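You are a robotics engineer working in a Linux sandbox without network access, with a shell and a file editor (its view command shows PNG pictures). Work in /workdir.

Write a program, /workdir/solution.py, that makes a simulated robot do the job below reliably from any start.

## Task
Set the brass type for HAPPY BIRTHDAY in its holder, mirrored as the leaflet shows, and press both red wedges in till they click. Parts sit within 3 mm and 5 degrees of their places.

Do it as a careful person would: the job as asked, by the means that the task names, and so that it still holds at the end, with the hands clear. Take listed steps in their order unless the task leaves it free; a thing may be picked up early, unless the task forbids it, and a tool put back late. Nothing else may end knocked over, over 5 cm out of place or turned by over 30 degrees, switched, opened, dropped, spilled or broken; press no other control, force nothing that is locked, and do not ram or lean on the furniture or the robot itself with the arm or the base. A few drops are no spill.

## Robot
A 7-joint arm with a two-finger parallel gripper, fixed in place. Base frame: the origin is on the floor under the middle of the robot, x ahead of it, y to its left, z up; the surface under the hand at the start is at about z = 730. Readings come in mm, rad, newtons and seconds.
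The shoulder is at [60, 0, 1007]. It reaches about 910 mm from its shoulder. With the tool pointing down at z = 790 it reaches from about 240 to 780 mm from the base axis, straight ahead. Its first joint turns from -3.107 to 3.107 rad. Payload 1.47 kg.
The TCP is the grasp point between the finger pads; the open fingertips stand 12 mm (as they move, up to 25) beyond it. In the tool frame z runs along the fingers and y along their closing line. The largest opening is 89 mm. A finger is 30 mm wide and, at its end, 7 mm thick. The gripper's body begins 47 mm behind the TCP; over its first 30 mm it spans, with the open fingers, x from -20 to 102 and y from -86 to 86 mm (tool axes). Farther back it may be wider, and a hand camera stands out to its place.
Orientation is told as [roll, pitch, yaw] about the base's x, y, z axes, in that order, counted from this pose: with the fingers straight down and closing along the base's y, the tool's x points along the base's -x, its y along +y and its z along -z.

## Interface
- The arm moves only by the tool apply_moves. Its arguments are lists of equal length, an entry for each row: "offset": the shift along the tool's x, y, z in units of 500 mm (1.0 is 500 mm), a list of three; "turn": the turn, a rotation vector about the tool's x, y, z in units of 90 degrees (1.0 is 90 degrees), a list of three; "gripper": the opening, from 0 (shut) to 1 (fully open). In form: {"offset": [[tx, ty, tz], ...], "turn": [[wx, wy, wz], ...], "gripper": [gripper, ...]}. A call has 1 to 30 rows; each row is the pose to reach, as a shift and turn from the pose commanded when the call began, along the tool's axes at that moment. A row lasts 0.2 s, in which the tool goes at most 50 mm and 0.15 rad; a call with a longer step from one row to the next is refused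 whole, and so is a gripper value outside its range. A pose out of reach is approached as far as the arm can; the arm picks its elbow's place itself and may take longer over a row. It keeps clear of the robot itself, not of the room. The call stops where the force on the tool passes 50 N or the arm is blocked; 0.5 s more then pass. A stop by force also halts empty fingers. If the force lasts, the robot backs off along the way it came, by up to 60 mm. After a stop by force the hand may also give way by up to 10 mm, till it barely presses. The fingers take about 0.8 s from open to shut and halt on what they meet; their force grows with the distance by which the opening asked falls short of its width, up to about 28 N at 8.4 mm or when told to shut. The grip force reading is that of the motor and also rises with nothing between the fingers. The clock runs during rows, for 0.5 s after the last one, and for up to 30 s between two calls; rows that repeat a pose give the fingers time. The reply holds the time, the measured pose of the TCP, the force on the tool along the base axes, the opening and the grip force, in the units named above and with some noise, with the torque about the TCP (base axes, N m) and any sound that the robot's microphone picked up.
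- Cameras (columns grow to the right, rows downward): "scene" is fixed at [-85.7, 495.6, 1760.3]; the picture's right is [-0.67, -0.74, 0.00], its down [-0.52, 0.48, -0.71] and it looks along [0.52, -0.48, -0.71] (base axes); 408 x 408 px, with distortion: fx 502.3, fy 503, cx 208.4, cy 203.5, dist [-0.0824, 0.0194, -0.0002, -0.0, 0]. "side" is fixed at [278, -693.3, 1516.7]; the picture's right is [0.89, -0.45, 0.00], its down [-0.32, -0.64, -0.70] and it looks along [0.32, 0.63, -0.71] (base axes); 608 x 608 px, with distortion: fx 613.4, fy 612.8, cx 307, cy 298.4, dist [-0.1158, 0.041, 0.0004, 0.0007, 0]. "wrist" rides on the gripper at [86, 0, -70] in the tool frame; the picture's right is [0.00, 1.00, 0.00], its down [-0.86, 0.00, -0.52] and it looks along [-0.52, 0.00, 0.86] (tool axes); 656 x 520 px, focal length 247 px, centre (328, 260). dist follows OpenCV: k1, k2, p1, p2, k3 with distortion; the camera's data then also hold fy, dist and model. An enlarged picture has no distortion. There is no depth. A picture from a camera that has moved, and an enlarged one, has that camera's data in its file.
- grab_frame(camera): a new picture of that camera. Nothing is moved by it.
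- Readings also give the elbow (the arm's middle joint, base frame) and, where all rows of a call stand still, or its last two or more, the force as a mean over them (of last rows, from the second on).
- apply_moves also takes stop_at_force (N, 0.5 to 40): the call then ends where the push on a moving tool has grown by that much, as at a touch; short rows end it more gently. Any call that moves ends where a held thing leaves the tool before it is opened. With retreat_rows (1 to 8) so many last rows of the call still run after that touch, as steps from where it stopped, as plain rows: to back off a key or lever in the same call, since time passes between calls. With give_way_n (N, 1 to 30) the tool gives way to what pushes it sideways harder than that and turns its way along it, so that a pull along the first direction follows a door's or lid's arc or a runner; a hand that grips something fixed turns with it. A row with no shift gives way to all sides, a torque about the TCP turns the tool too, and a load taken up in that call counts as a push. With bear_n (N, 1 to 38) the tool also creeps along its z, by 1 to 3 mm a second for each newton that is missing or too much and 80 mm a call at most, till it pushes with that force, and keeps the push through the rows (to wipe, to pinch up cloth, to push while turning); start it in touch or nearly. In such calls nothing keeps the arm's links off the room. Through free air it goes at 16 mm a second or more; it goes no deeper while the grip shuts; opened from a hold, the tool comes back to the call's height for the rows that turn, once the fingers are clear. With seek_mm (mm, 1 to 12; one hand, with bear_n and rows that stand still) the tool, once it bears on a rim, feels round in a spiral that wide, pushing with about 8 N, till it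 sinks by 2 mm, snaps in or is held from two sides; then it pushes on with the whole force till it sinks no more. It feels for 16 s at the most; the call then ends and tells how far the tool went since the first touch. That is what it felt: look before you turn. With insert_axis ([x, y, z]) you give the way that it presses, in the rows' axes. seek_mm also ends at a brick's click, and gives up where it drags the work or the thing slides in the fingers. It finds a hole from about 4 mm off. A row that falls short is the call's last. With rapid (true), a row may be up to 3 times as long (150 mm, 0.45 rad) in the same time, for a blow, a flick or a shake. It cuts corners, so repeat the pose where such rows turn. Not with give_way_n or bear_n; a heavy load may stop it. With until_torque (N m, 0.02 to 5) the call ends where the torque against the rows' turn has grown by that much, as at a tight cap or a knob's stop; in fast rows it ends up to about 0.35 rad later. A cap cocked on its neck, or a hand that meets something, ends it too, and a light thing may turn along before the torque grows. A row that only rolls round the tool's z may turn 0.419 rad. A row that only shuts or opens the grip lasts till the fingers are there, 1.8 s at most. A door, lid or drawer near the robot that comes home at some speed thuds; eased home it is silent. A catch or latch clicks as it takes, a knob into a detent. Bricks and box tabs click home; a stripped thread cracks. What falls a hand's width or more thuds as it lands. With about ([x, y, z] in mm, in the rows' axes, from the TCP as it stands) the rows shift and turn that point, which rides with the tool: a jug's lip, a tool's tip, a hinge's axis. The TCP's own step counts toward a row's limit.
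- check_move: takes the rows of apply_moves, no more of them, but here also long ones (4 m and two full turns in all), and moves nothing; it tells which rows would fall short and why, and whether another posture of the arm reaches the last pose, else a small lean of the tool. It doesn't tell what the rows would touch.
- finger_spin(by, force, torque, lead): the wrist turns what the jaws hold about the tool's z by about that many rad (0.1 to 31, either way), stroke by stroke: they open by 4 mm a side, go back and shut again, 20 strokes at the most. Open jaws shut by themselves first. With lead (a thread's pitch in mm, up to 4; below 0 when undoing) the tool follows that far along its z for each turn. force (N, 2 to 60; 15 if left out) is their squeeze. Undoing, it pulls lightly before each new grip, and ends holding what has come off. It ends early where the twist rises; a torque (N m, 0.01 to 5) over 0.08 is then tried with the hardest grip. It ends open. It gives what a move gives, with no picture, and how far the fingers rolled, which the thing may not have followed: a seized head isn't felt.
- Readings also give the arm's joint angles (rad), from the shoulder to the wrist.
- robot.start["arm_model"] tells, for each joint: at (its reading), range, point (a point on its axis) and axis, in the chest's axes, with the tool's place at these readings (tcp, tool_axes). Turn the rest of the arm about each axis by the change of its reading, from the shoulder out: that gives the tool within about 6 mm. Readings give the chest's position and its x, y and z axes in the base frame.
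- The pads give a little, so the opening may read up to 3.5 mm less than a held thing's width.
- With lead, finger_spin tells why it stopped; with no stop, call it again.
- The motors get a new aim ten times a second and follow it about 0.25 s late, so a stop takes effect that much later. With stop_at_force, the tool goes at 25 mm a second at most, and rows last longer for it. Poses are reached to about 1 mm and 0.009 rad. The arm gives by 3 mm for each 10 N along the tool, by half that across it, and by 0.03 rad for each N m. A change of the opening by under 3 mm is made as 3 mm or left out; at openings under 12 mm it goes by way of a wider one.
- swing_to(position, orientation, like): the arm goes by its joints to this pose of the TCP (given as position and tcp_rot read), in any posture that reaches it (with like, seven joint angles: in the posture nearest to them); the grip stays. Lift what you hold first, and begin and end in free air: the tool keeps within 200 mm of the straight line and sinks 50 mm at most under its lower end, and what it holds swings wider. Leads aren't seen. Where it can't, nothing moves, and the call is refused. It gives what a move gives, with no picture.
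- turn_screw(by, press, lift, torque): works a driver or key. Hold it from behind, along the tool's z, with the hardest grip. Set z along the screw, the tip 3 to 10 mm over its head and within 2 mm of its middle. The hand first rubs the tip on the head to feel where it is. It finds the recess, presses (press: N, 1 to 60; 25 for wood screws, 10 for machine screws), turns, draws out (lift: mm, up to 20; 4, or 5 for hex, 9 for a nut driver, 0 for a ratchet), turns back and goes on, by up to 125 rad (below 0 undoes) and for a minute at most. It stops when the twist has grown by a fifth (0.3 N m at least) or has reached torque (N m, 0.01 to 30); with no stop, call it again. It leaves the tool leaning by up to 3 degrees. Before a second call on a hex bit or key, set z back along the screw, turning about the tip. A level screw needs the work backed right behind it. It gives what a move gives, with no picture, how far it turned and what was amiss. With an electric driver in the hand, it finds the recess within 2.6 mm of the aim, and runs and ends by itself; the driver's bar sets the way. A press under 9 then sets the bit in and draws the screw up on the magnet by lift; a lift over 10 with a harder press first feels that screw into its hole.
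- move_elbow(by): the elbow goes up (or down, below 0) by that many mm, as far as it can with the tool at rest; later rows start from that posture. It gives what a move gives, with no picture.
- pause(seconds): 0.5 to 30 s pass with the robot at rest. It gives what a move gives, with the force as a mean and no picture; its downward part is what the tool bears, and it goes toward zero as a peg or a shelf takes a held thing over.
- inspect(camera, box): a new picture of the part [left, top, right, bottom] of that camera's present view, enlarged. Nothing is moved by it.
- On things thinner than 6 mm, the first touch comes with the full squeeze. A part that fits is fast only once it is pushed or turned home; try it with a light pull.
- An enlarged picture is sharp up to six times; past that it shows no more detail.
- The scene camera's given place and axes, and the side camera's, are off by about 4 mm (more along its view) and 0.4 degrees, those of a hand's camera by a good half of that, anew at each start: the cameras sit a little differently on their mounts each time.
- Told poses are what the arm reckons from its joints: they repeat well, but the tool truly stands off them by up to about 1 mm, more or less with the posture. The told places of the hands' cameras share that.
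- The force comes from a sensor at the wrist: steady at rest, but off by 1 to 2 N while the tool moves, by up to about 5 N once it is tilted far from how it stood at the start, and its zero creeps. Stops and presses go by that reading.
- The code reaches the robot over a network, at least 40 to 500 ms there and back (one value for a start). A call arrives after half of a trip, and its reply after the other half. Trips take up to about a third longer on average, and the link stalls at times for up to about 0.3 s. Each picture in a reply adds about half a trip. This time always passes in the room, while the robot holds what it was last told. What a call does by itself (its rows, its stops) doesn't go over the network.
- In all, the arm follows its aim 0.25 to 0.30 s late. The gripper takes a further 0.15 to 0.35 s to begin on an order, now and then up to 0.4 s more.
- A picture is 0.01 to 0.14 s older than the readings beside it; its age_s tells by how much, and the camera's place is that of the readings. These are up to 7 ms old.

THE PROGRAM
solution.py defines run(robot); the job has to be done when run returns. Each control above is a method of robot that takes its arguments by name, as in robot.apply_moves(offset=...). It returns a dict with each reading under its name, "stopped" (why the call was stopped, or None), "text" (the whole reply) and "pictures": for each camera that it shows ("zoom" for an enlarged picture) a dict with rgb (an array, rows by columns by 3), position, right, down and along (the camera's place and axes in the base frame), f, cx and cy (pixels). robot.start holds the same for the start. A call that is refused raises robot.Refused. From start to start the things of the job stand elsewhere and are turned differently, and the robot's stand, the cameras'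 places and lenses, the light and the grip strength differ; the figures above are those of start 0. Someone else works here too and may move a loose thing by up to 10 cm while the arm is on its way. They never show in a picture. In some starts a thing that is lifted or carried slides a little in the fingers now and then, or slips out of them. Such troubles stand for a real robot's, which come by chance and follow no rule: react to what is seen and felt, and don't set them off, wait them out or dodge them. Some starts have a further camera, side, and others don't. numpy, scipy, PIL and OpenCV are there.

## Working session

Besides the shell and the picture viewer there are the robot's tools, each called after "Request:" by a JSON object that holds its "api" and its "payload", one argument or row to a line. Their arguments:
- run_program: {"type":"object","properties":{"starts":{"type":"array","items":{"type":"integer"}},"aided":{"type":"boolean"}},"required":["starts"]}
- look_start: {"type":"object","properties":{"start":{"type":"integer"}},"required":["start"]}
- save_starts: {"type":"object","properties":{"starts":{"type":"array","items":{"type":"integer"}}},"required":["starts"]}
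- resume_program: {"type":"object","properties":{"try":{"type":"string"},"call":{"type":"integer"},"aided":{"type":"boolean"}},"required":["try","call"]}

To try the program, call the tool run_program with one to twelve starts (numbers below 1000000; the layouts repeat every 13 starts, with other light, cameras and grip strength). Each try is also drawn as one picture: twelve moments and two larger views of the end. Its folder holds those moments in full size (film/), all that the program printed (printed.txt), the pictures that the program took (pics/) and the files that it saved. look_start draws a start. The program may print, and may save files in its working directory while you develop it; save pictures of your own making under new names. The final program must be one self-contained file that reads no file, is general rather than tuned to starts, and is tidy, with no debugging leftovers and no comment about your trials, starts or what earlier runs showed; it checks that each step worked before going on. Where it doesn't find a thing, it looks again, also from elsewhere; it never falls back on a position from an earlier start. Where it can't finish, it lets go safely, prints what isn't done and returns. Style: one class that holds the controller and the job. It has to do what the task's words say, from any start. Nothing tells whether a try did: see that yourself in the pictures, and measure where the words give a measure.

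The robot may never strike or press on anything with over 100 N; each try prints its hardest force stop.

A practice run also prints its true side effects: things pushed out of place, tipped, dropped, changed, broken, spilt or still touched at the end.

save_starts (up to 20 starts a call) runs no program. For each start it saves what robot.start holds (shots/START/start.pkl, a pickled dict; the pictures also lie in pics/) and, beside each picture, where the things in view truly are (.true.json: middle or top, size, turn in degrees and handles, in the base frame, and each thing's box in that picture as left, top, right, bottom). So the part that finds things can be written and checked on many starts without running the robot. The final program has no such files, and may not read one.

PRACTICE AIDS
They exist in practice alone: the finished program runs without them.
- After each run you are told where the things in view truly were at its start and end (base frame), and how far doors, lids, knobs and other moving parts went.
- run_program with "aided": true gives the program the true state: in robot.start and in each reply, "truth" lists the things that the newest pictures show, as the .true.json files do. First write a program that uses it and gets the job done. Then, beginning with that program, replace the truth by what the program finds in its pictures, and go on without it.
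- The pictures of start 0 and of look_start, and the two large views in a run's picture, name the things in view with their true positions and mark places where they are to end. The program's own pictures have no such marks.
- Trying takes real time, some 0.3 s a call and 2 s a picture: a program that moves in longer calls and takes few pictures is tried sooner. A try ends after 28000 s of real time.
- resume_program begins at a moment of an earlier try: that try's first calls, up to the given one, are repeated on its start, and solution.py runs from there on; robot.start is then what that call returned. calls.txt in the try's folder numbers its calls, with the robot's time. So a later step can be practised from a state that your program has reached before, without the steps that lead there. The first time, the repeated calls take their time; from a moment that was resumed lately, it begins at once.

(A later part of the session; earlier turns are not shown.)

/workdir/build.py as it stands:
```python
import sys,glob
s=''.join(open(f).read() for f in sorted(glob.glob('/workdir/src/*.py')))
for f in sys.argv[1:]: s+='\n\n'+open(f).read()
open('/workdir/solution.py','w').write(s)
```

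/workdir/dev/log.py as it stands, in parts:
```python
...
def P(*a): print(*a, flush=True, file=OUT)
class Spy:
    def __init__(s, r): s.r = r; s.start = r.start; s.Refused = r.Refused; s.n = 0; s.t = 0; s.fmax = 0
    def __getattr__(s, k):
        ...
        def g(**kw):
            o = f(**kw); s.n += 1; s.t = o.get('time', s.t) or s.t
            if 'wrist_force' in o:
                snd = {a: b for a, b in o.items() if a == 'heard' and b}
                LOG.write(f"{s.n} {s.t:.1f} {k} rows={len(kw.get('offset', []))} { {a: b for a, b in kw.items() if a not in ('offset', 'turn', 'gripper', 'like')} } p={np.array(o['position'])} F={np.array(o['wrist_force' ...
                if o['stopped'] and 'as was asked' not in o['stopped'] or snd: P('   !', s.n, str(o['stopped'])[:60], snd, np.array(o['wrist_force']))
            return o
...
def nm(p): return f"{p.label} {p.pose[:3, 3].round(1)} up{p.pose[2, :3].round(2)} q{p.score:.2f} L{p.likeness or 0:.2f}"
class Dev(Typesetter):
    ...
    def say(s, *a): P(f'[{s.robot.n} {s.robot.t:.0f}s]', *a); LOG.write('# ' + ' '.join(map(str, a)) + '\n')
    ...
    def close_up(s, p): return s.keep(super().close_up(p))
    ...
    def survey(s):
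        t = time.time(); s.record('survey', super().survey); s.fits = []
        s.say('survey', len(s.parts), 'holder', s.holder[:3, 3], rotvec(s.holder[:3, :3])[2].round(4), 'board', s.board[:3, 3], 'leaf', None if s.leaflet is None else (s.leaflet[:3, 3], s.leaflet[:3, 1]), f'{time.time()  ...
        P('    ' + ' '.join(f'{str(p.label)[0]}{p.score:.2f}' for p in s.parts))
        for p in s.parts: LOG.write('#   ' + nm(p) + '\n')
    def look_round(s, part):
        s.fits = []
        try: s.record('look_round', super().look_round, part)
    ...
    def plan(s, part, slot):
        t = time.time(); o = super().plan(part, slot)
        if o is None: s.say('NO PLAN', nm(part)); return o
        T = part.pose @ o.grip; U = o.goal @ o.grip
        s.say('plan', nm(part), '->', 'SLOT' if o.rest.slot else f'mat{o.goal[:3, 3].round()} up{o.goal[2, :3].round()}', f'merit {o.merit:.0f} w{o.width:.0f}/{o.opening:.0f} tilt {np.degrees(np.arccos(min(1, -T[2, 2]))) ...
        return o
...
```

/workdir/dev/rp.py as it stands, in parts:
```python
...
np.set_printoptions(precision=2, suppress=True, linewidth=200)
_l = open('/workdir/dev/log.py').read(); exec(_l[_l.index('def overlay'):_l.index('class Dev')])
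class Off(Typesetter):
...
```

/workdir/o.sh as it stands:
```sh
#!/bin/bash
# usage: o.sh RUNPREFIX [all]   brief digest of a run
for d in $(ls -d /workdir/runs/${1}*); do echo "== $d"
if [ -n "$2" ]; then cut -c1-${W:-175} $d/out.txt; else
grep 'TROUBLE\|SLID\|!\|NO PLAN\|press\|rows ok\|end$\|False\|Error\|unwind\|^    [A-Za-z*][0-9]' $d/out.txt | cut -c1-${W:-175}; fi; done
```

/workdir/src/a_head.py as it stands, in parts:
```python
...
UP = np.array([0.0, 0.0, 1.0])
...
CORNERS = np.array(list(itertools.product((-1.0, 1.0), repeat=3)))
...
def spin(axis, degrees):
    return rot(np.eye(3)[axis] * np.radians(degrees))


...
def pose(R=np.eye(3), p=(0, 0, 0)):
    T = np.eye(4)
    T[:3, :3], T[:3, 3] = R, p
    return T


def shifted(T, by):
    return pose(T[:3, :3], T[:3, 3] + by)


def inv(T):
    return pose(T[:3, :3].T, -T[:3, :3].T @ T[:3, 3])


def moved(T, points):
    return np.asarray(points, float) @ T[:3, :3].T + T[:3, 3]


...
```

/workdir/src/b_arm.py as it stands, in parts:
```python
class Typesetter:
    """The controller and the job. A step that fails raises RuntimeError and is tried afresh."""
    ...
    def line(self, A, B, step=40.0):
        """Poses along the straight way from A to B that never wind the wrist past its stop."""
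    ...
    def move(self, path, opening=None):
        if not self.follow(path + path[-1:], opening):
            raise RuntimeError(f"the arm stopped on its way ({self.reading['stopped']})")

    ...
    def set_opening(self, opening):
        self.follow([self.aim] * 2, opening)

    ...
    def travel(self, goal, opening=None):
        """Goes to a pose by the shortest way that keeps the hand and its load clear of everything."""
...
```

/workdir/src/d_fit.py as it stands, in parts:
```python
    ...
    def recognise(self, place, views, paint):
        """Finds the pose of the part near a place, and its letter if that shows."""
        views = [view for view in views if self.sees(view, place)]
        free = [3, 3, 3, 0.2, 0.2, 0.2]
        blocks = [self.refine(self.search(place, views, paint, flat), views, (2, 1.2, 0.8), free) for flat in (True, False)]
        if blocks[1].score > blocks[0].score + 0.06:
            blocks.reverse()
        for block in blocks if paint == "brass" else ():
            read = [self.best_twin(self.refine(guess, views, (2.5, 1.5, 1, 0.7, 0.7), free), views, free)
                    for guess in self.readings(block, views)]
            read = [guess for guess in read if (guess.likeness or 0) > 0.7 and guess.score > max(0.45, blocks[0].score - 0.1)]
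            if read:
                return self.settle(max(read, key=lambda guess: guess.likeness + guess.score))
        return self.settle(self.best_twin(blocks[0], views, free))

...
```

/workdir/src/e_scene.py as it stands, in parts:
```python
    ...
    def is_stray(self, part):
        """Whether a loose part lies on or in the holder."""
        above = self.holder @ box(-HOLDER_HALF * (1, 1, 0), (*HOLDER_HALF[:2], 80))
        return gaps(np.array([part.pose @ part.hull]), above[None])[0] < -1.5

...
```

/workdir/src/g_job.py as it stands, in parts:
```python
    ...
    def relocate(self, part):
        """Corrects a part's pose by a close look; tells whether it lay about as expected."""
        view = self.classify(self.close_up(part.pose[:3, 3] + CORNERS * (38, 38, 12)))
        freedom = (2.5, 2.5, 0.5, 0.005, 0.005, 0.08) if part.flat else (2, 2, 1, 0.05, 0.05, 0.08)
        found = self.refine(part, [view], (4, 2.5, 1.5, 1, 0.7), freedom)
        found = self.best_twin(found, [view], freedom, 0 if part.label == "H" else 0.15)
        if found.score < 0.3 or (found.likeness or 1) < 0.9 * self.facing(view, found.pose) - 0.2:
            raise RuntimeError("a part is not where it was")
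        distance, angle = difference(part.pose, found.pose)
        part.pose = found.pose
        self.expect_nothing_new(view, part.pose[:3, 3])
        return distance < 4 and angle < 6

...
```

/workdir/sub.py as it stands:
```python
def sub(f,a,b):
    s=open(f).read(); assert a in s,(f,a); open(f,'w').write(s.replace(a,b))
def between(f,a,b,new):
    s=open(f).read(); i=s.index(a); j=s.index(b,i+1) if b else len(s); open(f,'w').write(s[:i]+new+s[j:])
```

Request:
{"api": "run_program", "payload": {
  "starts": [3,4,5,6,7,8]
}}

```text
start 3: the program ran to its end; ended at 912 s after 473 calls; force stops 0; side effects: none; picture: runs/027_start3/film.png
truly, at the start (base frame, mm): star type middle [470.0, -44.0, 743.0], turned -106.0 degrees; letter h type middle [466.0, 76.0, 743.0], turned 94.0 degrees; letter a type middle [604.0, -215.0, 741.0], turned -33.0 degrees; letter p type middle [629.0, -72.0, 751.0], turned 105.0 degrees; letter p type middle [580.0, 402.0, 751.0], turned 156.0 degrees; letter y type middle [505.0, 334.0, 751.0], turned 165.0 degrees; star type middle [567.0, -110.0, 751.0], turned 180.0 degrees; letter b type middle [660.0, 278.0, 751.0], turned -173.0 degrees; letter i type middle [737.0, -9.0, 751.0], turned -149.0 degrees; letter r type middle [684.0, -105.0, 751.0], turned 36.0 degrees; letter t type middle [707.0, 346.0, 751.0], turned -50.0 degrees; letter h type middle [510.0, 170.0, 751.0], turned -97.0 degrees; letter d type middle [563.0, 451.0, 751.0], turned -96.0 degrees; letter a type middle [675.0, -19.0, 751.0], turned -125.0 degrees; letter y type middle [580.0, -49.0, 751.0], turned -51.0 degrees; locking wedge middle [742.0, 277.0, 746.0], turned -32.0 degrees
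truly, at the end (base frame, mm): star type middle [608.0, 201.0, 759.0], turned 90.0 degrees; letter h type middle [563.0, 141.0, 759.0], turned -90.0 degrees; letter a type middle [564.0, 183.0, 759.0], turned -90.0 degrees; letter p type middle [608.0, 157.0, 759.0], turned -90.0 degrees; letter p type middle [607.0, 139.0, 759.0], turned -90.0 degrees; letter y type middle [564.0, 204.0, 759.0], turned -90.0 degrees; star type middle [608.0, 74.0, 759.0], turned 90.0 degrees; letter b type middle [564.0, 70.0, 759.0], turned -90.0 degrees; letter i type middle [563.0, 86.0, 759.0], turned 90.0 degrees; letter r type middle [563.0, 102.0, 759.0], turned -90.0 degrees; letter t type middle [563.0, 121.0, 759.0], turned -90.0 degrees; letter h type middle [608.0, 98.0, 759.0], turned -90.0 degrees; letter d type middle [564.0, 162.0, 759.0], turned -90.0 degrees; letter a type middle [608.0, 119.0, 759.0], turned -90.0 degrees; letter y type middle [608.0, 177.0, 759.0], turned -90.0 degrees; locking wedge middle [564.0, 223.0, 757.0], turned -90.0 degrees
Both rows are set and locked.
#################

start 4: the program ran to its end; ended at 783 s after 407 calls; force stops 0; side effects: none; picture: runs/027_start4/film.png
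truly, at the start (base frame, mm): star type middle [482.0, -119.0, 747.0], turned -49.0 degrees; letter h type middle [498.0, 174.0, 751.0], turned -164.0 degrees; letter a type middle [481.0, 1.0, 746.0], turned -53.0 degrees; letter p type middle [655.0, -148.0, 751.0], turned 80.0 degrees; letter p type middle [621.0, 257.0, 751.0], turned -86.0 degrees; letter y type middle [758.0, 287.0, 746.0], turned 114.0 degrees; star type middle [542.0, -249.0, 751.0], turned -89.0 degrees; letter b type middle [606.0, 130.0, 751.0], turned -124.0 degrees; letter i type middle [605.0, -173.0, 751.0], turned 162.0 degrees; letter r type middle [472.0, -242.0, 740.0], turned -148.0 degrees; letter t type middle [652.0, 134.0, 751.0], turned 74.0 degrees; letter h type middle [737.0, 232.0, 751.0], turned 74.0 degrees; letter d type middle [561.0, 307.0, 751.0], turned 113.0 degrees; letter a type middle [611.0, -133.0, 751.0], turned 180.0 degrees; letter y type middle [678.0, -222.0, 751.0], turned -146.0 degrees; locking wedge middle [700.0, 149.0, 746.0], turned 112.0 degrees
truly, at the end (base frame, mm): star type middle [608.0, 51.0, 759.0], turned -90.0 degrees; letter h type middle [608.0, -53.0, 759.0], turned -90.0 degrees; letter a type middle [564.0, 33.0, 759.0], turned -90.0 degrees; letter p type middle [608.0, 7.0, 759.0], turned -90.0 degrees; letter p type middle [608.0, -11.0, 759.0], turned -90.0 degrees; letter y type middle [608.0, 27.0, 759.0], turned -90.0 degrees; star type middle [608.0, -77.0, 759.0], turned -90.0 degrees; letter b type middle [564.0, -80.0, 759.0], turned -90.0 degrees; letter i type middle [564.0, -65.0, 759.0], turned 90.0 degrees; letter r type middle [563.0, -49.0, 759.0], turned -90.0 degrees; letter t type middle [564.0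, -29.0, 759.0], turned -90.0 degrees; letter h type middle [563.0, -9.0, 759.0], turned -90.0 degrees; letter d type middle [563.0, 12.0, 759.0], turned -90.0 degrees; letter a type middle [607.0, -31.0, 759.0], turned -90.0 degrees; letter y type middle [564.0, 54.0, 759.0], turned -90.0 degrees; locking wedge middle [564.0, 73.0, 757.0], turned -90.0 degrees
Both rows are set and locked.
#################

start 5: the program ran to its end; ended at 895 s after 467 calls; force stops 0; side effects: none; picture: runs/027_start5/film.png
truly, at the start (base frame, mm): star type middle [501.0, -215.0, 751.0], turned -13.0 degrees; letter h type middle [512.0, 301.0, 751.0], turned -80.0 degrees; letter a type middle [571.0, -229.0, 751.0], turned -68.0 degrees; letter p type middle [637.0, -65.0, 751.0], turned 172.0 degrees; letter p type middle [566.0, 410.0, 751.0], turned -87.0 degrees; letter y type middle [469.0, 404.0, 743.0], turned 112.0 degrees; star type middle [516.0, -168.0, 751.0], turned -79.0 degrees; letter b type middle [743.0, 315.0, 751.0], turned 148.0 degrees; letter i type middle [708.0, -70.0, 751.0], turned 95.0 degrees; letter r type middle [768.0, -178.0, 743.0], turned -97.0 degrees; letter t type middle [665.0, 220.0, 751.0], turned -140.0 degrees; letter h type middle [724.0, 417.0, 751.0], turned 74.0 degrees; letter d type middle [646.0, 447.0, 740.0], turned -171.0 degrees; letter a type middle [585.0, -40.0, 751.0], turned 106.0 degrees; letter y type middle [568.0, -88.0, 751.0], turned 157.0 degrees; locking wedge middle [709.0, 252.0, 746.0], turned 86.0 degrees
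truly, at the end (base frame, mm): star type middle [607.0, 23.0, 759.0], turned -90.0 degrees; letter h type middle [608.0, 47.0, 759.0], turned -90.0 degrees; letter a type middle [607.0, 69.0, 759.0], turned -90.0 degrees; letter p type middle [608.0, 107.0, 759.0], turned -90.0 degrees; letter p type middle [608.0, 89.0, 759.0], turned -90.0 degrees; letter y type middle [564.0, 154.0, 759.0], turned -90.0 degrees; star type middle [608.0, 150.0, 759.0], turned 90.0 degrees; letter b type middle [563.0, 20.0, 759.0], turned -90.0 degrees; letter i type middle [563.0, 35.0, 759.0], turned -90.0 degrees; letter r type middle [564.0, 51.0, 759.0], turned -90.0 degrees; letter t type middle [564.0, 71.0, 759.0], turned -90.0 degrees; letter h type middle [564.0, 91.0, 759.0], turned -90.0 degrees; letter d type middle [564.0, 112.0, 759.0], turned -90.0 degrees; letter a type middle [564.0, 133.0, 759.0], turned -90.0 degrees; letter y type middle [608.0, 127.0, 759.0], turned -90.0 degrees; locking wedge middle [564.0, 173.0, 757.0], turned -90.0 degrees
Both rows are set and locked.
#################

start 6: the program ran to its end; ended at 1319 s after 942 calls; force stops 0; side effects: none; picture: runs/027_start6/film.png
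truly, at the start (base frame, mm): star type middle [626.0, -159.0, 751.0], turned 81.0 degrees; letter h type middle [463.0, 103.0, 740.0], turned 17.0 degrees; letter a type middle [554.0, -224.0, 751.0], turned 10.0 degrees; letter p type middle [586.0, -37.0, 751.0], turned 5.0 degrees; letter p type middle [710.0, 354.0, 751.0], turned -71.0 degrees; letter y type middle [668.0, 392.0, 751.0], turned 13.0 degrees; star type middle [567.0, -139.0, 751.0], turned -48.0 degrees; letter b type middle [700.0, 315.0, 751.0], turned -92.0 degrees; letter i type middle [655.0, -73.0, 751.0], turned -140.0 degrees; letter r type middle [488.0, -244.0, 742.0], turned -103.0 degrees; letter t type middle [578.0, 237.0, 751.0], turned 178.0 degrees; letter h type middle [578.0, 401.0, 751.0], turned 27.0 degrees; letter d type middle [504.0, 201.0, 751.0], turned 7.0 degrees; letter a type middle [762.0, 244.0, 741.0], turned -178.0 degrees; letter y type middle [764.0, -71.0, 740.0], turned 122.0 degrees; locking wedge middle [626.0, 273.0, 746.0], turned -13.0 degrees
truly, at the end (base frame, mm): star type middle [608.0, 150.0, 759.0], turned -90.0 degrees; letter h type middle [564.0, 91.0, 759.0], turned -90.0 degrees; letter a type middle [608.0, 68.0, 759.0], turned -90.0 degrees; letter p type middle [608.0, 107.0, 759.0], turned -90.0 degrees; letter p type middle [608.0, 88.0, 759.0], turned -90.0 degrees; letter y type middle [608.0, 126.0, 759.0], turned -90.0 degrees; star type middle [607.0, 23.0, 759.0], turned -90.0 degrees; letter b type middle [564.0, 19.0, 759.0], turned -90.0 degrees; letter i type middle [563.0, 35.0, 759.0], turned -90.0 degrees; letter r type middle [563.0, 51.0, 759.0], turned -90.0 degrees; letter t type middle [564.0, 71.0, 759.0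], turned -90.0 degrees; letter h type middle [608.0, 47.0, 759.0], turned -90.0 degrees; letter d type middle [563.0, 112.0, 759.0], turned -90.0 degrees; letter a type middle [563.0, 133.0, 759.0], turned -90.0 degrees; letter y type middle [563.0, 154.0, 759.0], turned -90.0 degrees; locking wedge middle [608.0, 173.0, 757.0], turned 90.0 degrees
Starting afresh: the arm stopped on its way (stopped in row 16: the held thing left the tool; the commanded pose is now the measured one).
Starting afresh: the fingers did not get hold of a part as planned.
Starting afresh: the arm stopped on its way (stopped in row 4: the held thing left the tool; the commanded pose is now the measured one).
Starting afresh: a part does not show clearly.
Starting afresh: the arm stopped on its way (stopped in row 4: the held thing left the tool; the commanded pose is now the measured one).
Starting afresh: the arm stopped on its way (stopped in row 16: the held thing left the tool; the commanded pose is now the measured one).
Starting afresh: the arm stopped on its way (stopped in row 6: the held thing left the tool; the commanded pose is now the measured one).
Both rows are set and locked.
#################

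start 7: the program ran to its end; ended at 834 s after 460 calls; force stops 0; side effects: none; picture: runs/027_start7/film.png
truly, at the start (base frame, mm): star type middle [602.0, -273.0, 751.0], turned -165.0 degrees; letter h type middle [474.0, 97.0, 740.0], turned -102.0 degrees; letter a type middle [480.0, -225.0, 746.0], turned -80.0 degrees; letter p type middle [731.0, -174.0, 751.0], turned 178.0 degrees; letter p type middle [484.0, 199.0, 747.0], turned -62.0 degrees; letter y type middle [609.0, 388.0, 746.0], turned 178.0 degrees; star type middle [507.0, -316.0, 743.0], turned 178.0 degrees; letter b type middle [705.0, 253.0, 751.0], turned -148.0 degrees; letter i type middle [581.0, -109.0, 751.0], turned -179.0 degrees; letter r type middle [529.0, -166.0, 751.0], turned -100.0 degrees; letter t type middle [664.0, 263.0, 751.0], turned 23.0 degrees; letter h type middle [534.0, 225.0, 751.0], turned 21.0 degrees; letter d type middle [650.0, 360.0, 751.0], turned -111.0 degrees; letter a type middle [671.0, -170.0, 751.0], turned 100.0 degrees; letter y type middle [718.0, -99.0, 751.0], turned -141.0 degrees; locking wedge middle [657.0, -83.0, 746.0], turned 4.0 degrees
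truly, at the end (base frame, mm): star type middle [608.0, -27.0, 759.0], turned 90.0 degrees; letter h type middle [564.0, 41.0, 759.0], turned -90.0 degrees; letter a type middle [564.0, 83.0, 759.0], turned -90.0 degrees; letter p type middle [608.0, 39.0, 759.0], turned -90.0 degrees; letter p type middle [608.0, 57.0, 759.0], turned -90.0 degrees; letter y type middle [564.0, 104.0, 759.0], turned -90.0 degrees; star type middle [608.0, 100.0, 759.0], turned 90.0 degrees; letter b type middle [563.0, -30.0, 759.0], turned -90.0 degrees; letter i type middle [564.0, -15.0, 759.0], turned 90.0 degrees; letter r type middle [564.0, 1.0, 759.0], turned -90.0 degrees; letter t type middle [564.0, 21.0, 759.0], turned -90.0 degrees; letter h type middle [608.0, -3.0, 759.0], turned -90.0 degrees; letter d type middle [563.0, 62.0, 759.0], turned -90.0 degrees; letter a type middle [608.0, 19.0, 759.0], turned -90.0 degrees; letter y type middle [608.0, 77.0, 759.0], turned -90.0 degrees; locking wedge middle [564.0, 123.0, 757.0], turned -90.0 degrees
Both rows are set and locked.
#################

start 8: the program ran to its end; ended at 662 s after 421 calls; force stops 0; side effects: none; picture: runs/027_start8/film.png
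truly, at the start (base frame, mm): star type middle [532.0, 148.0, 746.0], turned -86.0 degrees; letter h type middle [560.0, 285.0, 751.0], turned -20.0 degrees; letter a type middle [670.0, -166.0, 751.0], turned -67.0 degrees; letter p type middle [665.0, -36.0, 751.0], turned 79.0 degrees; letter p type middle [556.0, 194.0, 751.0], turned 144.0 degrees; letter y type middle [582.0, 392.0, 751.0], turned -19.0 degrees; star type middle [530.0, 85.0, 746.0], turned -59.0 degrees; letter b type middle [746.0, 326.0, 751.0], turned 3.0 degrees; letter i type middle [783.0, -60.0, 751.0], turned 119.0 degrees; letter r type middle [532.0, -144.0, 746.0], turned -135.0 degrees; letter t type middle [638.0, 306.0, 751.0], turned 13.0 degrees; letter h type middle [592.0, 474.0, 751.0], turned 35.0 degrees; letter d type middle [677.0, 482.0, 748.0], turned 147.0 degrees; letter a type middle [702.0, 22.0, 751.0], turned 9.0 degrees; letter y type middle [617.0, -23.0, 751.0], turned 178.0 degrees; locking wedge middle [652.0, 7.0, 746.0], turned 16.0 degrees
truly, at the end (base frame, mm): star type middle [658.0, 73.0, 759.0], turned 90.0 degrees; letter h type middle [613.0, 141.0, 759.0], turned -90.0 degrees; letter a type middle [614.0, 183.0, 759.0], turned -90.0 degrees; letter p type middle [658.0, 139.0, 759.0], turned -90.0 degrees; letter p type middle [658.0, 157.0, 759.0], turned -90.0 degrees; letter y type middle [658.0, 177.0, 759.0], turned -90.0 degrees; star type middle [658.0, 200.0, 759.0], turned 90.0 degrees; letter b type middle [613.0, 69.0, 759.0], turned -90.0 degrees; letter i type middle [613.0, 85.0, 759.0], turned -90.0 degrees; letter r type middle [613.0, 101.0, 759.0], turned -90.0 degrees; letter t type middle [614.0, 121.0, 759.0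], turned -90.0 degrees; letter h type middle [657.0, 97.0, 759.0], turned -90.0 degrees; letter d type middle [613.0, 162.0, 759.0], turned -90.0 degrees; letter a type middle [658.0, 119.0, 759.0], turned -90.0 degrees; letter y type middle [614.0, 204.0, 759.0], turned -90.0 degrees; locking wedge middle [614.0, 223.0, 757.0], turned -90.0 degrees
Both rows are set and locked.
#################
```

```bash
cd /workdir; W=130 ./o.sh 027 | grep -v "unwind\|snap\|press True\|rows ok\|end$"; W=170 ./o.sh 027_start6 1 | grep -B9 "does not show" | grep -v "feel\|holder"
```

```text
== /workdir/runs/027_start3
    w0.62 w0.56 N0.71 N0.71 N0.83 A0.89 K0.93 I0.88 R0.91 D0.88 B0.93 T0.88 Y0.89 *0.88 H0.90 P0.94 Y0.91 E0.96 P0.86
== /workdir/runs/027_start4
    w0.67 w0.65 N0.74 Y0.80 *0.86 D0.93 K0.90 A0.86 T0.93 P0.87 H0.91 A0.87 B0.92 N0.97 P0.94 *0.86 E0.94 H0.89 I0.85
== /workdir/runs/027_start5
    w0.65 w0.64 N0.78 N0.79 N0.87 H0.88 K0.91 P0.88 A0.89 *0.81 P0.87 B0.89 A0.87 T0.92 I0.85 H0.89 *0.90 E0.95 Y0.88
[248 462s]   hold SLID [0.12 0.   0.11] -0.1 q0.25 L0.00 w20.0
[248 462s]   hold SLID [-0.37 -0.    0.18] -18.6 q0.90 L0.00 w20.0
== /workdir/runs/027_start6
    w0.65 w0.66 N0.48 N0.39 N0.83 K0.90 P0.85 H0.91 Y0.92 R0.84 A0.81 B0.92 I0.86 T0.83 *0.91 P0.85 D0.87 E0.94 *0.88
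   ! 74 stopped in row 16: the held thing left the tool; the command {} [-0.5  0.4 -0.4]
[74 84s] TROUBLE RuntimeError('the arm stopped on its way (stopped in row 16: the held thing left the tool; the commanded pose is 
    w0.63 w0.64 N0.50 N0.65 N0.80 N0.68 K0.91 P0.86 Y0.90 N0.94 B0.92 P0.86 R0.85 T0.85 D0.85 *0.92 E0.95 I0.87
[320 478s] TROUBLE RuntimeError('the fingers did not get hold of a part as planned') ['pick']
    w0.63 w0.65 N0.53 N0.76 N0.80 K0.91 R0.80 T0.87 D0.85 E0.95 I0.88
   ! 387 stopped in row 4: the held thing left the tool; the commande {} [-0.5  0.9  0.1]
[387 548s] TROUBLE RuntimeError('the arm stopped on its way (stopped in row 4: the held thing left the tool; the commanded pose is
    w0.61 w0.65 N0.53 N0.55 N0.82 K0.91 R0.84 T0.87 E0.95 D0.85
[474 652s] TROUBLE RuntimeError('a part does not show clearly') ['pick']
    w0.63 w0.64 N0.49 N0.51 N0.78 K0.91 D0.84 E0.95
   ! 533 stopped in row 4: the held thing left the tool; the commande {} [-0.3  0.8 -0.2]
[533 718s] TROUBLE RuntimeError('the arm stopped on its way (stopped in row 4: the held thing left the tool; the commanded pose is
    w0.63 w0.64 N0.49 N0.74 N0.62 K0.91 D0.86 E0.95
[666 911s]   hold SLID [0.29 0.   0.27] -0.3 q0.47 L0.00 w25.2
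[666 911s]   hold SLID [-3.43 -0.01  5.29] 1.6 q0.70 L0.00 w25.2
[717 1002s]   hold SLID [-0.09 -0.   -0.08] 0.1 q0.47 L0.00 w25.2
[717 1002s]   hold SLID [-3.79  0.02  5.02] 1.9 q0.95 L0.00 w25.2
   ! 737 stopped in row 16: the held thing left the tool; the command {} [ 0.2 -0.2 -0.1]
[737 1043s] TROUBLE RuntimeError('the arm stopped on its way (stopped in row 16: the held thing left the tool; the commanded pose 
    w0.61 w0.64 K0.91 Y0.77 E0.95
   ! 829 stopped in row 6: the held thing left the tool; the commande {} [-0.6  0.7 -0.3]
[829 1165s] TROUBLE RuntimeError('the arm stopped on its way (stopped in row 6: the held thing left the tool; the commanded pose i
    w0.61 w0.71 K0.90 E0.95
== /workdir/runs/027_start7
    w0.68 w0.64 N0.71 N0.81 Y0.83 A0.87 D0.90 Y0.87 P0.87 P0.88 K0.90 *0.88 B0.91 R0.91 A0.92 I0.88 E0.95 T0.91 H0.92
[399 718s]   hold SLID [0.24 0.05 0.24] -4.4 q0.50 L0.00 w25.2
[399 718s]   hold SLID [0.24 0.05 0.24] -4.4 q0.50 L0.00 w25.2
== /workdir/runs/027_start8
    w0.65 w0.67 D0.77 *0.70 R0.75 *0.80 H0.89 A0.87 K0.89 P0.89 A0.89 I0.95 Y0.84 B0.91 T0.79 H0.83 Y0.87 P0.80 E0.93
[163 246s]   hold SLID [0.93 0.04 0.82] 0.9 q0.84 L0.83 w25.2
[163 246s]   hold SLID [-0.63  0.01  2.15] -0.1 q0.98 L0.82 w25.2
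[460 627s]   seated T True [ 0.54 -0.02 -0.48] [-0.11  0.97  0.17] q0.94 L0.96
[468 641s] round None [464.8 101.7 739.9] up[-1. -0. -0.] q0.82 L0.00 -> H [464.5 102.3 740.1] up[ 1. -0. -0.] q0.79 L0.91
[468 641s] plan H [464.5 102.3 740.1] up[ 1. -0. -0.] q0.79 L0.91 -> mat[420. 260. 740.] up[1. 0. 0.] merit 90 w25/33 tilt 0/0 tw -0.0/-1.5 g[27.4  0.   0.2] 0.5s
[470 648s]   hover d [-0.24 -0.03 -0.09] 180.0deg q0.79 L0.00
[470 648s] plan H [464.3 102.3 740. ] up[-1. -0. -0.] q0.79 L0.91 -> mat[420. 260. 740.] up[-1.  0.  0.] merit 90 w25/33 tilt 0/0 tw -0.0/-1.5 g[-27.3   0.    0.2] 0.5s
[472 650s]   hover d [ 0.01 -0.01 -0.14] 180.0deg q0.79 L0.00
[472 650s] plan H [464.3 102.2 739.8] up[ 1.  0. -0.] q0.79 L0.91 -> mat[420. 260. 740.] up[1. 0. 0.] merit 90 w25/33 tilt 0/0 tw -0.0/-1.5 g[27.4  0.   0.2] 0.5s
[474 652s]   hover d [-0.06 -0.02 -0.13] 180.0deg q0.79 L0.00
[474 652s] TROUBLE RuntimeError('a part does not show clearly') ['pick']
```

View /workdir/runs/027_start6/film.png

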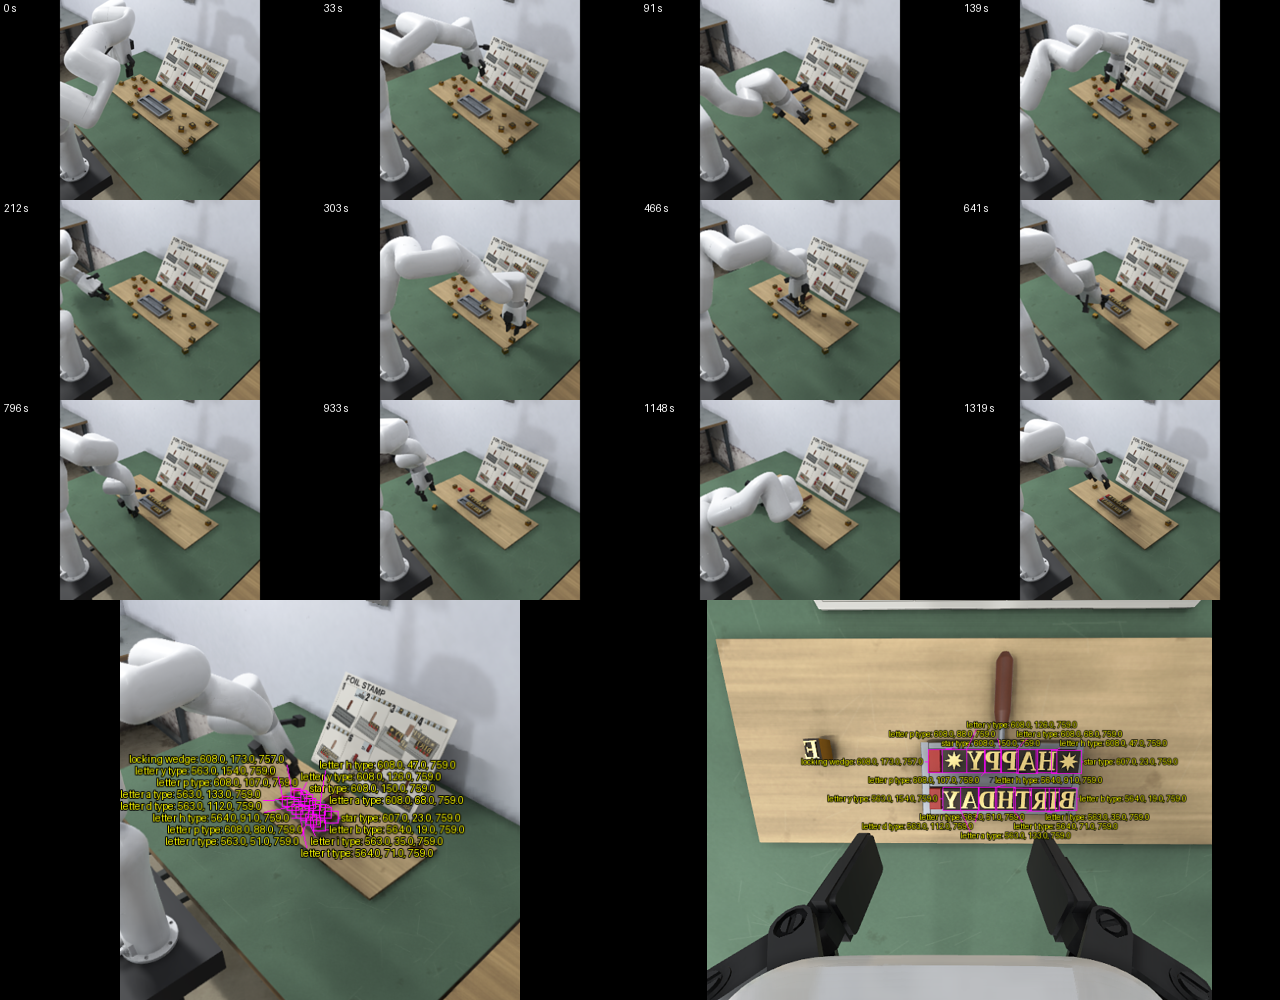

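```bash
cd /workdir && cat > /tmp/e.py <<'EOF'
from sub import *
A,B,C,D,E,F,G=['src/'+n+'.py' for n in ('a_head','b_arm','c_eye','d_fit','e_scene','f_plan','g_job')]
sub(G,'''0 if part.label == "H" else 0.15)''','''0.01 if part.label == "H" and found.likeness else 0.15)''')
sub(D,'''guess.score > max(0.45, blocks[0].score - 0.1)]''','''guess.score > np.clip(blocks[0].score - 0.1, 0.45, 0.78)]''')
L='dev/log.py'
sub(L,"""            if 'wrist_force' in o:""","""            if o.get('truth'): s.truth = o['truth']
            if 'wrist_force' in o:""")
sub(L,"s.fmax = 0","s.fmax = 0; s.truth = None")
sub(L,"""        for p in s.parts: LOG.write""","""        for p in s.parts:
            if s.is_stray(p): P('    stray', nm(p), p.half.round(1))
        for p in s.parts: LOG.write""")
EOF
PYTHONPATH=. python /tmp/e.py; cat > dev/drop.py <<'EOF'
class Dropper(Dev):
    drops = 0; dice = np.random.default_rng(int(time.time()) + os.getpid())
    def put(s, plan, slot):
        if not (plan.rest.slot and s.drops < 7 and s.slots.index(slot) > 1 and s.dice.random() < 0.45): return super().put(plan, slot)
        s.drops += 1
        at = np.r_[np.clip(slot.place[0, 3] + s.dice.uniform(-25, 50), -85, 85), slot.place[1, 3] + s.dice.uniform(-25, 25) * s.dice.integers(2), slot.place[2, 3] + 34]
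        s.travel(s.holder @ pose(spin(2, s.dice.uniform(-40, 40) * s.dice.integers(2)) @ spin(1, s.dice.uniform(-15, 15)), at) @ s.grip)
        s.set_opening(plan.width + 20); lab = s.held.label; s.held = None
        s.move(s.line(s.aim, shifted(s.aim, UP * 60)))
        v = Typesetter.close_up(s, moved(s.holder, CORNERS * (110, 70, 25))); cv2.imwrite(f'drop{s.drops}.jpg', cv2.resize(v.rgb, (420, 300))[..., ::-1])
        th = s.robot.truth; th = th['things'] if isinstance(th, dict) and 'things' in th else th
        odd = [list(t.values())[:5] for t in th if np.abs(moved(inv(s.holder), t['centre'])[:2] / (125, 75)).max() < 1 and (t['centre'][2] not in (757, 759) or list(t.values())[4] > 3)]
        s.say('DROP', s.drops, lab, 'slot', s.slots.index(slot), odd)
        raise RuntimeError('test drop')
Dev0, Dev = Dev, Dropper
EOF
python build.py dev/log.py dev/drop.py; python -c "import solution"; sed -i 's/TROUBLE\\|/TROUBLE\\|DROP\\|stray\\|/' o.sh
```

```text
(no output)
```

Request:
{"api": "run_program", "payload": {
  "starts": [1,8],
  "aided": true
}}

```text
start 1: the program ran to its end; ended at 361 s after 273 calls; force stops 0; side effects: ty is still touched; picture: runs/028_start1/film.png
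truly, at the start (base frame, mm): star type middle [511.0, 50.0, 751.0], turned -55.0 degrees; letter h type middle [502.0, 471.0, 751.0], turned -78.0 degrees; letter a type middle [637.0, -204.0, 741.0], turned -125.0 degrees; letter p type middle [653.0, -33.0, 751.0], turned -137.0 degrees; letter p type middle [473.0, 378.0, 743.0], turned 86.0 degrees; letter y type middle [512.0, 335.0, 751.0], turned -9.0 degrees; star type middle [602.0, -160.0, 751.0], turned 27.0 degrees; letter b type middle [629.0, 315.0, 751.0], turned 43.0 degrees; letter i type middle [612.0, -8.0, 751.0], turned 158.0 degrees; letter r type middle [503.0, 198.0, 751.0], turned -45.0 degrees; letter t type middle [565.0, 341.0, 751.0], turned -3.0 degrees; letter h type middle [560.0, 406.0, 751.0], turned -115.0 degrees; letter d type middle [562.0, 450.0, 751.0], turned 94.0 degrees; letter a type middle [737.0, -4.0, 751.0], turned 42.0 degrees; letter y type middle [738.0, -68.0, 751.0], turned -179.0 degrees; locking wedge middle [737.0, 292.0, 746.0], turned 4.0 degrees
truly, at the end (base frame, mm): star type middle [607.0, 74.0, 759.0], turned -90.0 degrees; letter h type middle [607.0, 98.0, 759.0], turned -90.0 degrees; letter a type middle [607.0, 119.0, 759.0], turned -90.0 degrees; letter p type middle [607.0, 139.0, 759.0], turned -90.0 degrees; letter p type middle [400.0, 341.0, 787.0], turned 60.0 degrees; letter y type middle [512.0, 335.0, 751.0], turned -9.0 degrees; star type middle [602.0, -160.0, 751.0], turned 27.0 degrees; letter b type middle [629.0, 315.0, 751.0], turned 43.0 degrees; letter i type middle [612.0, -8.0, 751.0], turned 158.0 degrees; letter r type middle [503.0, 198.0, 751.0], turned -45.0 degrees; letter t type middle [565.0, 341.0, 751.0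], turned -3.0 degrees; letter h type middle [560.0, 406.0, 751.0], turned -115.0 degrees; letter d type middle [562.0, 450.0, 751.0], turned 94.0 degrees; letter a type middle [657.0, 82.0, 751.0], turned 155.0 degrees; letter y type middle [738.0, -68.0, 751.0], turned -179.0 degrees; locking wedge middle [737.0, 292.0, 746.0], turned 4.0 degrees
Starting afresh: test drop.
Starting afresh: a part is not where it was.
  if not (plan.rest.slot and s.drops < 7 and s.slots.index(slot) > 1 and s.dice.random() < 0.45): return super().put(plan, slot)
                                               ~~~~~~~~~~~~~^^^^^^
ValueError: The truth value of an array with more than one element is ambiguous. Use a.any() or a.all()

####.............

start 8: the program ran to its end; ended at 340 s after 259 calls; force stops 0; side effects: ty is still touched; picture: runs/028_start8/film.png
truly, at the start (base frame, mm): star type middle [532.0, 148.0, 746.0], turned -86.0 degrees; letter h type middle [560.0, 285.0, 751.0], turned -20.0 degrees; letter a type middle [670.0, -166.0, 751.0], turned -67.0 degrees; letter p type middle [665.0, -36.0, 751.0], turned 79.0 degrees; letter p type middle [556.0, 194.0, 751.0], turned 144.0 degrees; letter y type middle [582.0, 392.0, 751.0], turned -19.0 degrees; star type middle [530.0, 85.0, 746.0], turned -59.0 degrees; letter b type middle [746.0, 326.0, 751.0], turned 3.0 degrees; letter i type middle [783.0, -60.0, 751.0], turned 119.0 degrees; letter r type middle [532.0, -144.0, 746.0], turned -135.0 degrees; letter t type middle [638.0, 306.0, 751.0], turned 13.0 degrees; letter h type middle [592.0, 474.0, 751.0], turned 35.0 degrees; letter d type middle [677.0, 482.0, 748.0], turned 147.0 degrees; letter a type middle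 [702.0, 22.0, 751.0], turned 9.0 degrees; letter y type middle [617.0, -23.0, 751.0], turned 178.0 degrees; locking wedge middle [652.0, 7.0, 746.0], turned 16.0 degrees
truly, at the end (base frame, mm): star type middle [657.0, 73.0, 759.0], turned 90.0 degrees; letter h type middle [560.0, 285.0, 751.0], turned -20.0 degrees; letter a type middle [461.0, 280.0, 741.0], turned 120.0 degrees; letter p type middle [657.0, 139.0, 759.0], turned -90.0 degrees; letter p type middle [556.0, 194.0, 796.0], turned 144.0 degrees; letter y type middle [582.0, 392.0, 751.0], turned -19.0 degrees; star type middle [530.0, 85.0, 746.0], turned -59.0 degrees; letter b type middle [746.0, 326.0, 751.0], turned 3.0 degrees; letter i type middle [783.0, -60.0, 751.0], turned 119.0 degrees; letter r type middle [532.0, -143.0, 746.0], turned -137.0 degrees; letter t type middle [638.0, 306.0, 751.0], turned 13.0 degrees; letter h type middle [657.0, 97.0, 759.0], turned -90.0 degrees; letter d type middle [677.0, 482.0, 748.0], turned 147.0 degrees; letter a type middle [657.0, 119.0, 759.0], turned -90.0 degrees; letter y type middle [617.0, -23.0, 751.0], turned 178.0 degrees; locking wedge middle [652.0, 7.0, 746.0], turned 16.0 degrees
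Starting afresh: test drop.
Starting afresh: test drop.
  if not (plan.rest.slot and s.drops < 7 and s.slots.index(slot) > 1 and s.dice.random() < 0.45): return super().put(plan, slot)
                                               ~~~~~~~~~~~~~^^^^^^
ValueError: The truth value of an array with more than one element is ambiguous. Use a.any() or a.all()

####.............
```

```bash
cd /workdir && sed -i 's/s.slots.index(slot)/[x is slot for x in s.slots].index(True)/g' dev/drop.py && python build.py dev/log.py dev/drop.py; W=170 ./o.sh 028 1 | grep -A22 DROP | grep -v "unwind\|feel\|holder\|hold  " | cut -c1-170 | head -60
```

```text
[92 114s] DROP 1 A slot 2 [['letter a type', [657.0, 82.0, 751.0], [22.0, 25.0, 23.0], 155.0, 180]]
[92 114s] TROUBLE RuntimeError('test drop') ['put']
    w0.55 w0.61 N0.67 N0.69 N0.73 K0.90 *0.81 Y0.89 D0.85 Y0.82 E0.95 I0.89 T0.80 H0.89 R0.87 B0.92 P0.91
[144 165s] round None [ 637.5 -203.   741.2] up[ 1. -0. -0.] q0.67 L0.00 -> A [ 637.3 -202.7  741.3] up[ 1. -0. -0.] q0.80 L0.89
[144 165s] plan A [ 637.3 -202.7  741.3] up[ 1. -0. -0.] q0.80 L0.89 -> mat[420. 260. 741.] up[0. 0. 1.] merit 110 w25/33 tilt 60/30 tw -1.6/-1.1 g[18.5  0.  20.6] 0.3s
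[147 176s]   hover d [ 0.04 -0.38  0.16] 0.4deg q0.87 L0.84
[158 196s] plan A [420.2 259.8 740.9] up[ 0. -0.  1.] q0.80 L0.89 -> SLOT merit 144 w25/33 tilt 0/0 tw -1.1/1.8 g[-7.3  0.  26.6] 0.3s
[161 199s]   hover d [ 0.08 -0.59 -0.24] 0.2deg q0.91 L0.94
[174 222s]   seated A True [ 0.29 -0.36 -0.71] [ 0.34 -1.17 -0.01] q0.95 L0.86
[174 222s] plan P [653.  -32.6 749.9] up[0. 0. 1.] q0.91 L0.97 -> SLOT merit 142 w25/33 tilt 0/0 tw -0.8/-1.3 g[-8.1  0.  26.6] 0.4s
[176 227s]   hover d [ 0.17  0.2  -0.19] 0.1deg q0.95 L0.89
--
[96 131s] DROP 1 A slot 2 [['letter a type', [702.0, 22.0, 751.0], [22.0, 25.0, 23.0], 9.0, 0]]
[96 131s] TROUBLE RuntimeError('test drop') ['put']
    w0.65 w0.68 D0.78 *0.70 R0.78 K0.89 I0.89 A0.88 P0.90 Y0.84 T0.81 B0.89 H0.84 Y0.86 E0.94 P0.83 A0.66
    stray A [657.3 131.2 758. ] up[-0.  0.  1.] q0.66 L0.98 [10.8 12.5 10.3]
[148 184s] round A [657.3 131.2 758. ] up[-0.  0.  1.] q0.66 L0.98 -> A [656.8 130.6 758. ] up[-0. -0.  1.] q0.76 L0.94
[148 184s] plan A [656.8 130.6 758. ] up[-0. -0.  1.] q0.76 L0.94 -> SLOT merit 140 w25/33 tilt 0/0 tw -1.4/-1.4 g[-6.3  0.  27.6] 0.4s
[150 192s]   hover d [ 0.03  0.39 -0.29] 0.2deg q0.85 L0.96
[158 203s] DROP 2 A slot 2 [['letter a type', [659.0, 167.0, 762.0], [22.0, 25.0, 23.0], 179.0, 131], ['letter a type', [702.0, 22.0, 751.0], [22.0, 25.0, 23.0], 9.0, 0]]
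[158 203s] TROUBLE RuntimeError('test drop') ['put']
    w0.64 w0.60 N0.67 D0.77 *0.75 R0.83 K0.70 A0.89 I0.75 B0.92 T0.79 Y0.85 H0.82 P0.88 Y0.84 E0.94 P0.84
    stray None [660.3 166.2 763.3] up[-0.75  0.   -0.66] q0.67 L0.00 [10.3 12.4 10. ]
[210 256s] round None [660.3 166.2 763.3] up[-0.75  0.   -0.66] q0.67 L0.00 -> None [660.1 166.  763. ] up[-0.75  0.   -0.66] q0.86 L0.00
[210 256s] plan None [660.1 166.  763. ] up[-0.75  0.   -0.66] q0.86 L0.00 -> mat[460. 280. 742.] up[-1.  0.  0.] merit 89 w25/36 tilt 11/30 tw 0.3/1.6 g[-23.4   0.  -13.
[212 261s]   hover d [ 0.04  0.25 -0.91] 0.9deg q0.55 L0.00
[218 272s]   hold SLID [-0.14 -0.04 -0.12] 0.2 q0.51 L0.00 w25.2
[218 272s]   hold SLID [-0.79  0.01  0.98] 1.6 q0.59 L0.00 w25.2
[223 279s] plan A [702.4  22.  750.4] up[-0.  0.  1.] q0.89 L0.98 -> SLOT merit 144 w25/33 tilt 0/0 tw -0.1/1.8 g[-7.3  0.  26.6] 0.4s
[225 282s]   hover d [-0.17 -0.61 -0.26] 0.2deg q0.93 L0.85
[238 301s]   seated A True [ 0.35  0.03 -0.71] [ 0.21 -1.11 -0.08] q0.95 L0.86
[238 301s] plan P [665.7 -36.  750.4] up[0. 0. 1.] q0.88 L0.97 -> SLOT merit 141 w25/33 tilt 0/0 tw -1.4/1.8 g[-8.1  0.  26.6] 0.4s
[240 308s]   hover d [-0.62 -0.28 -0.16] 0.1deg q0.92 L0.91
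```

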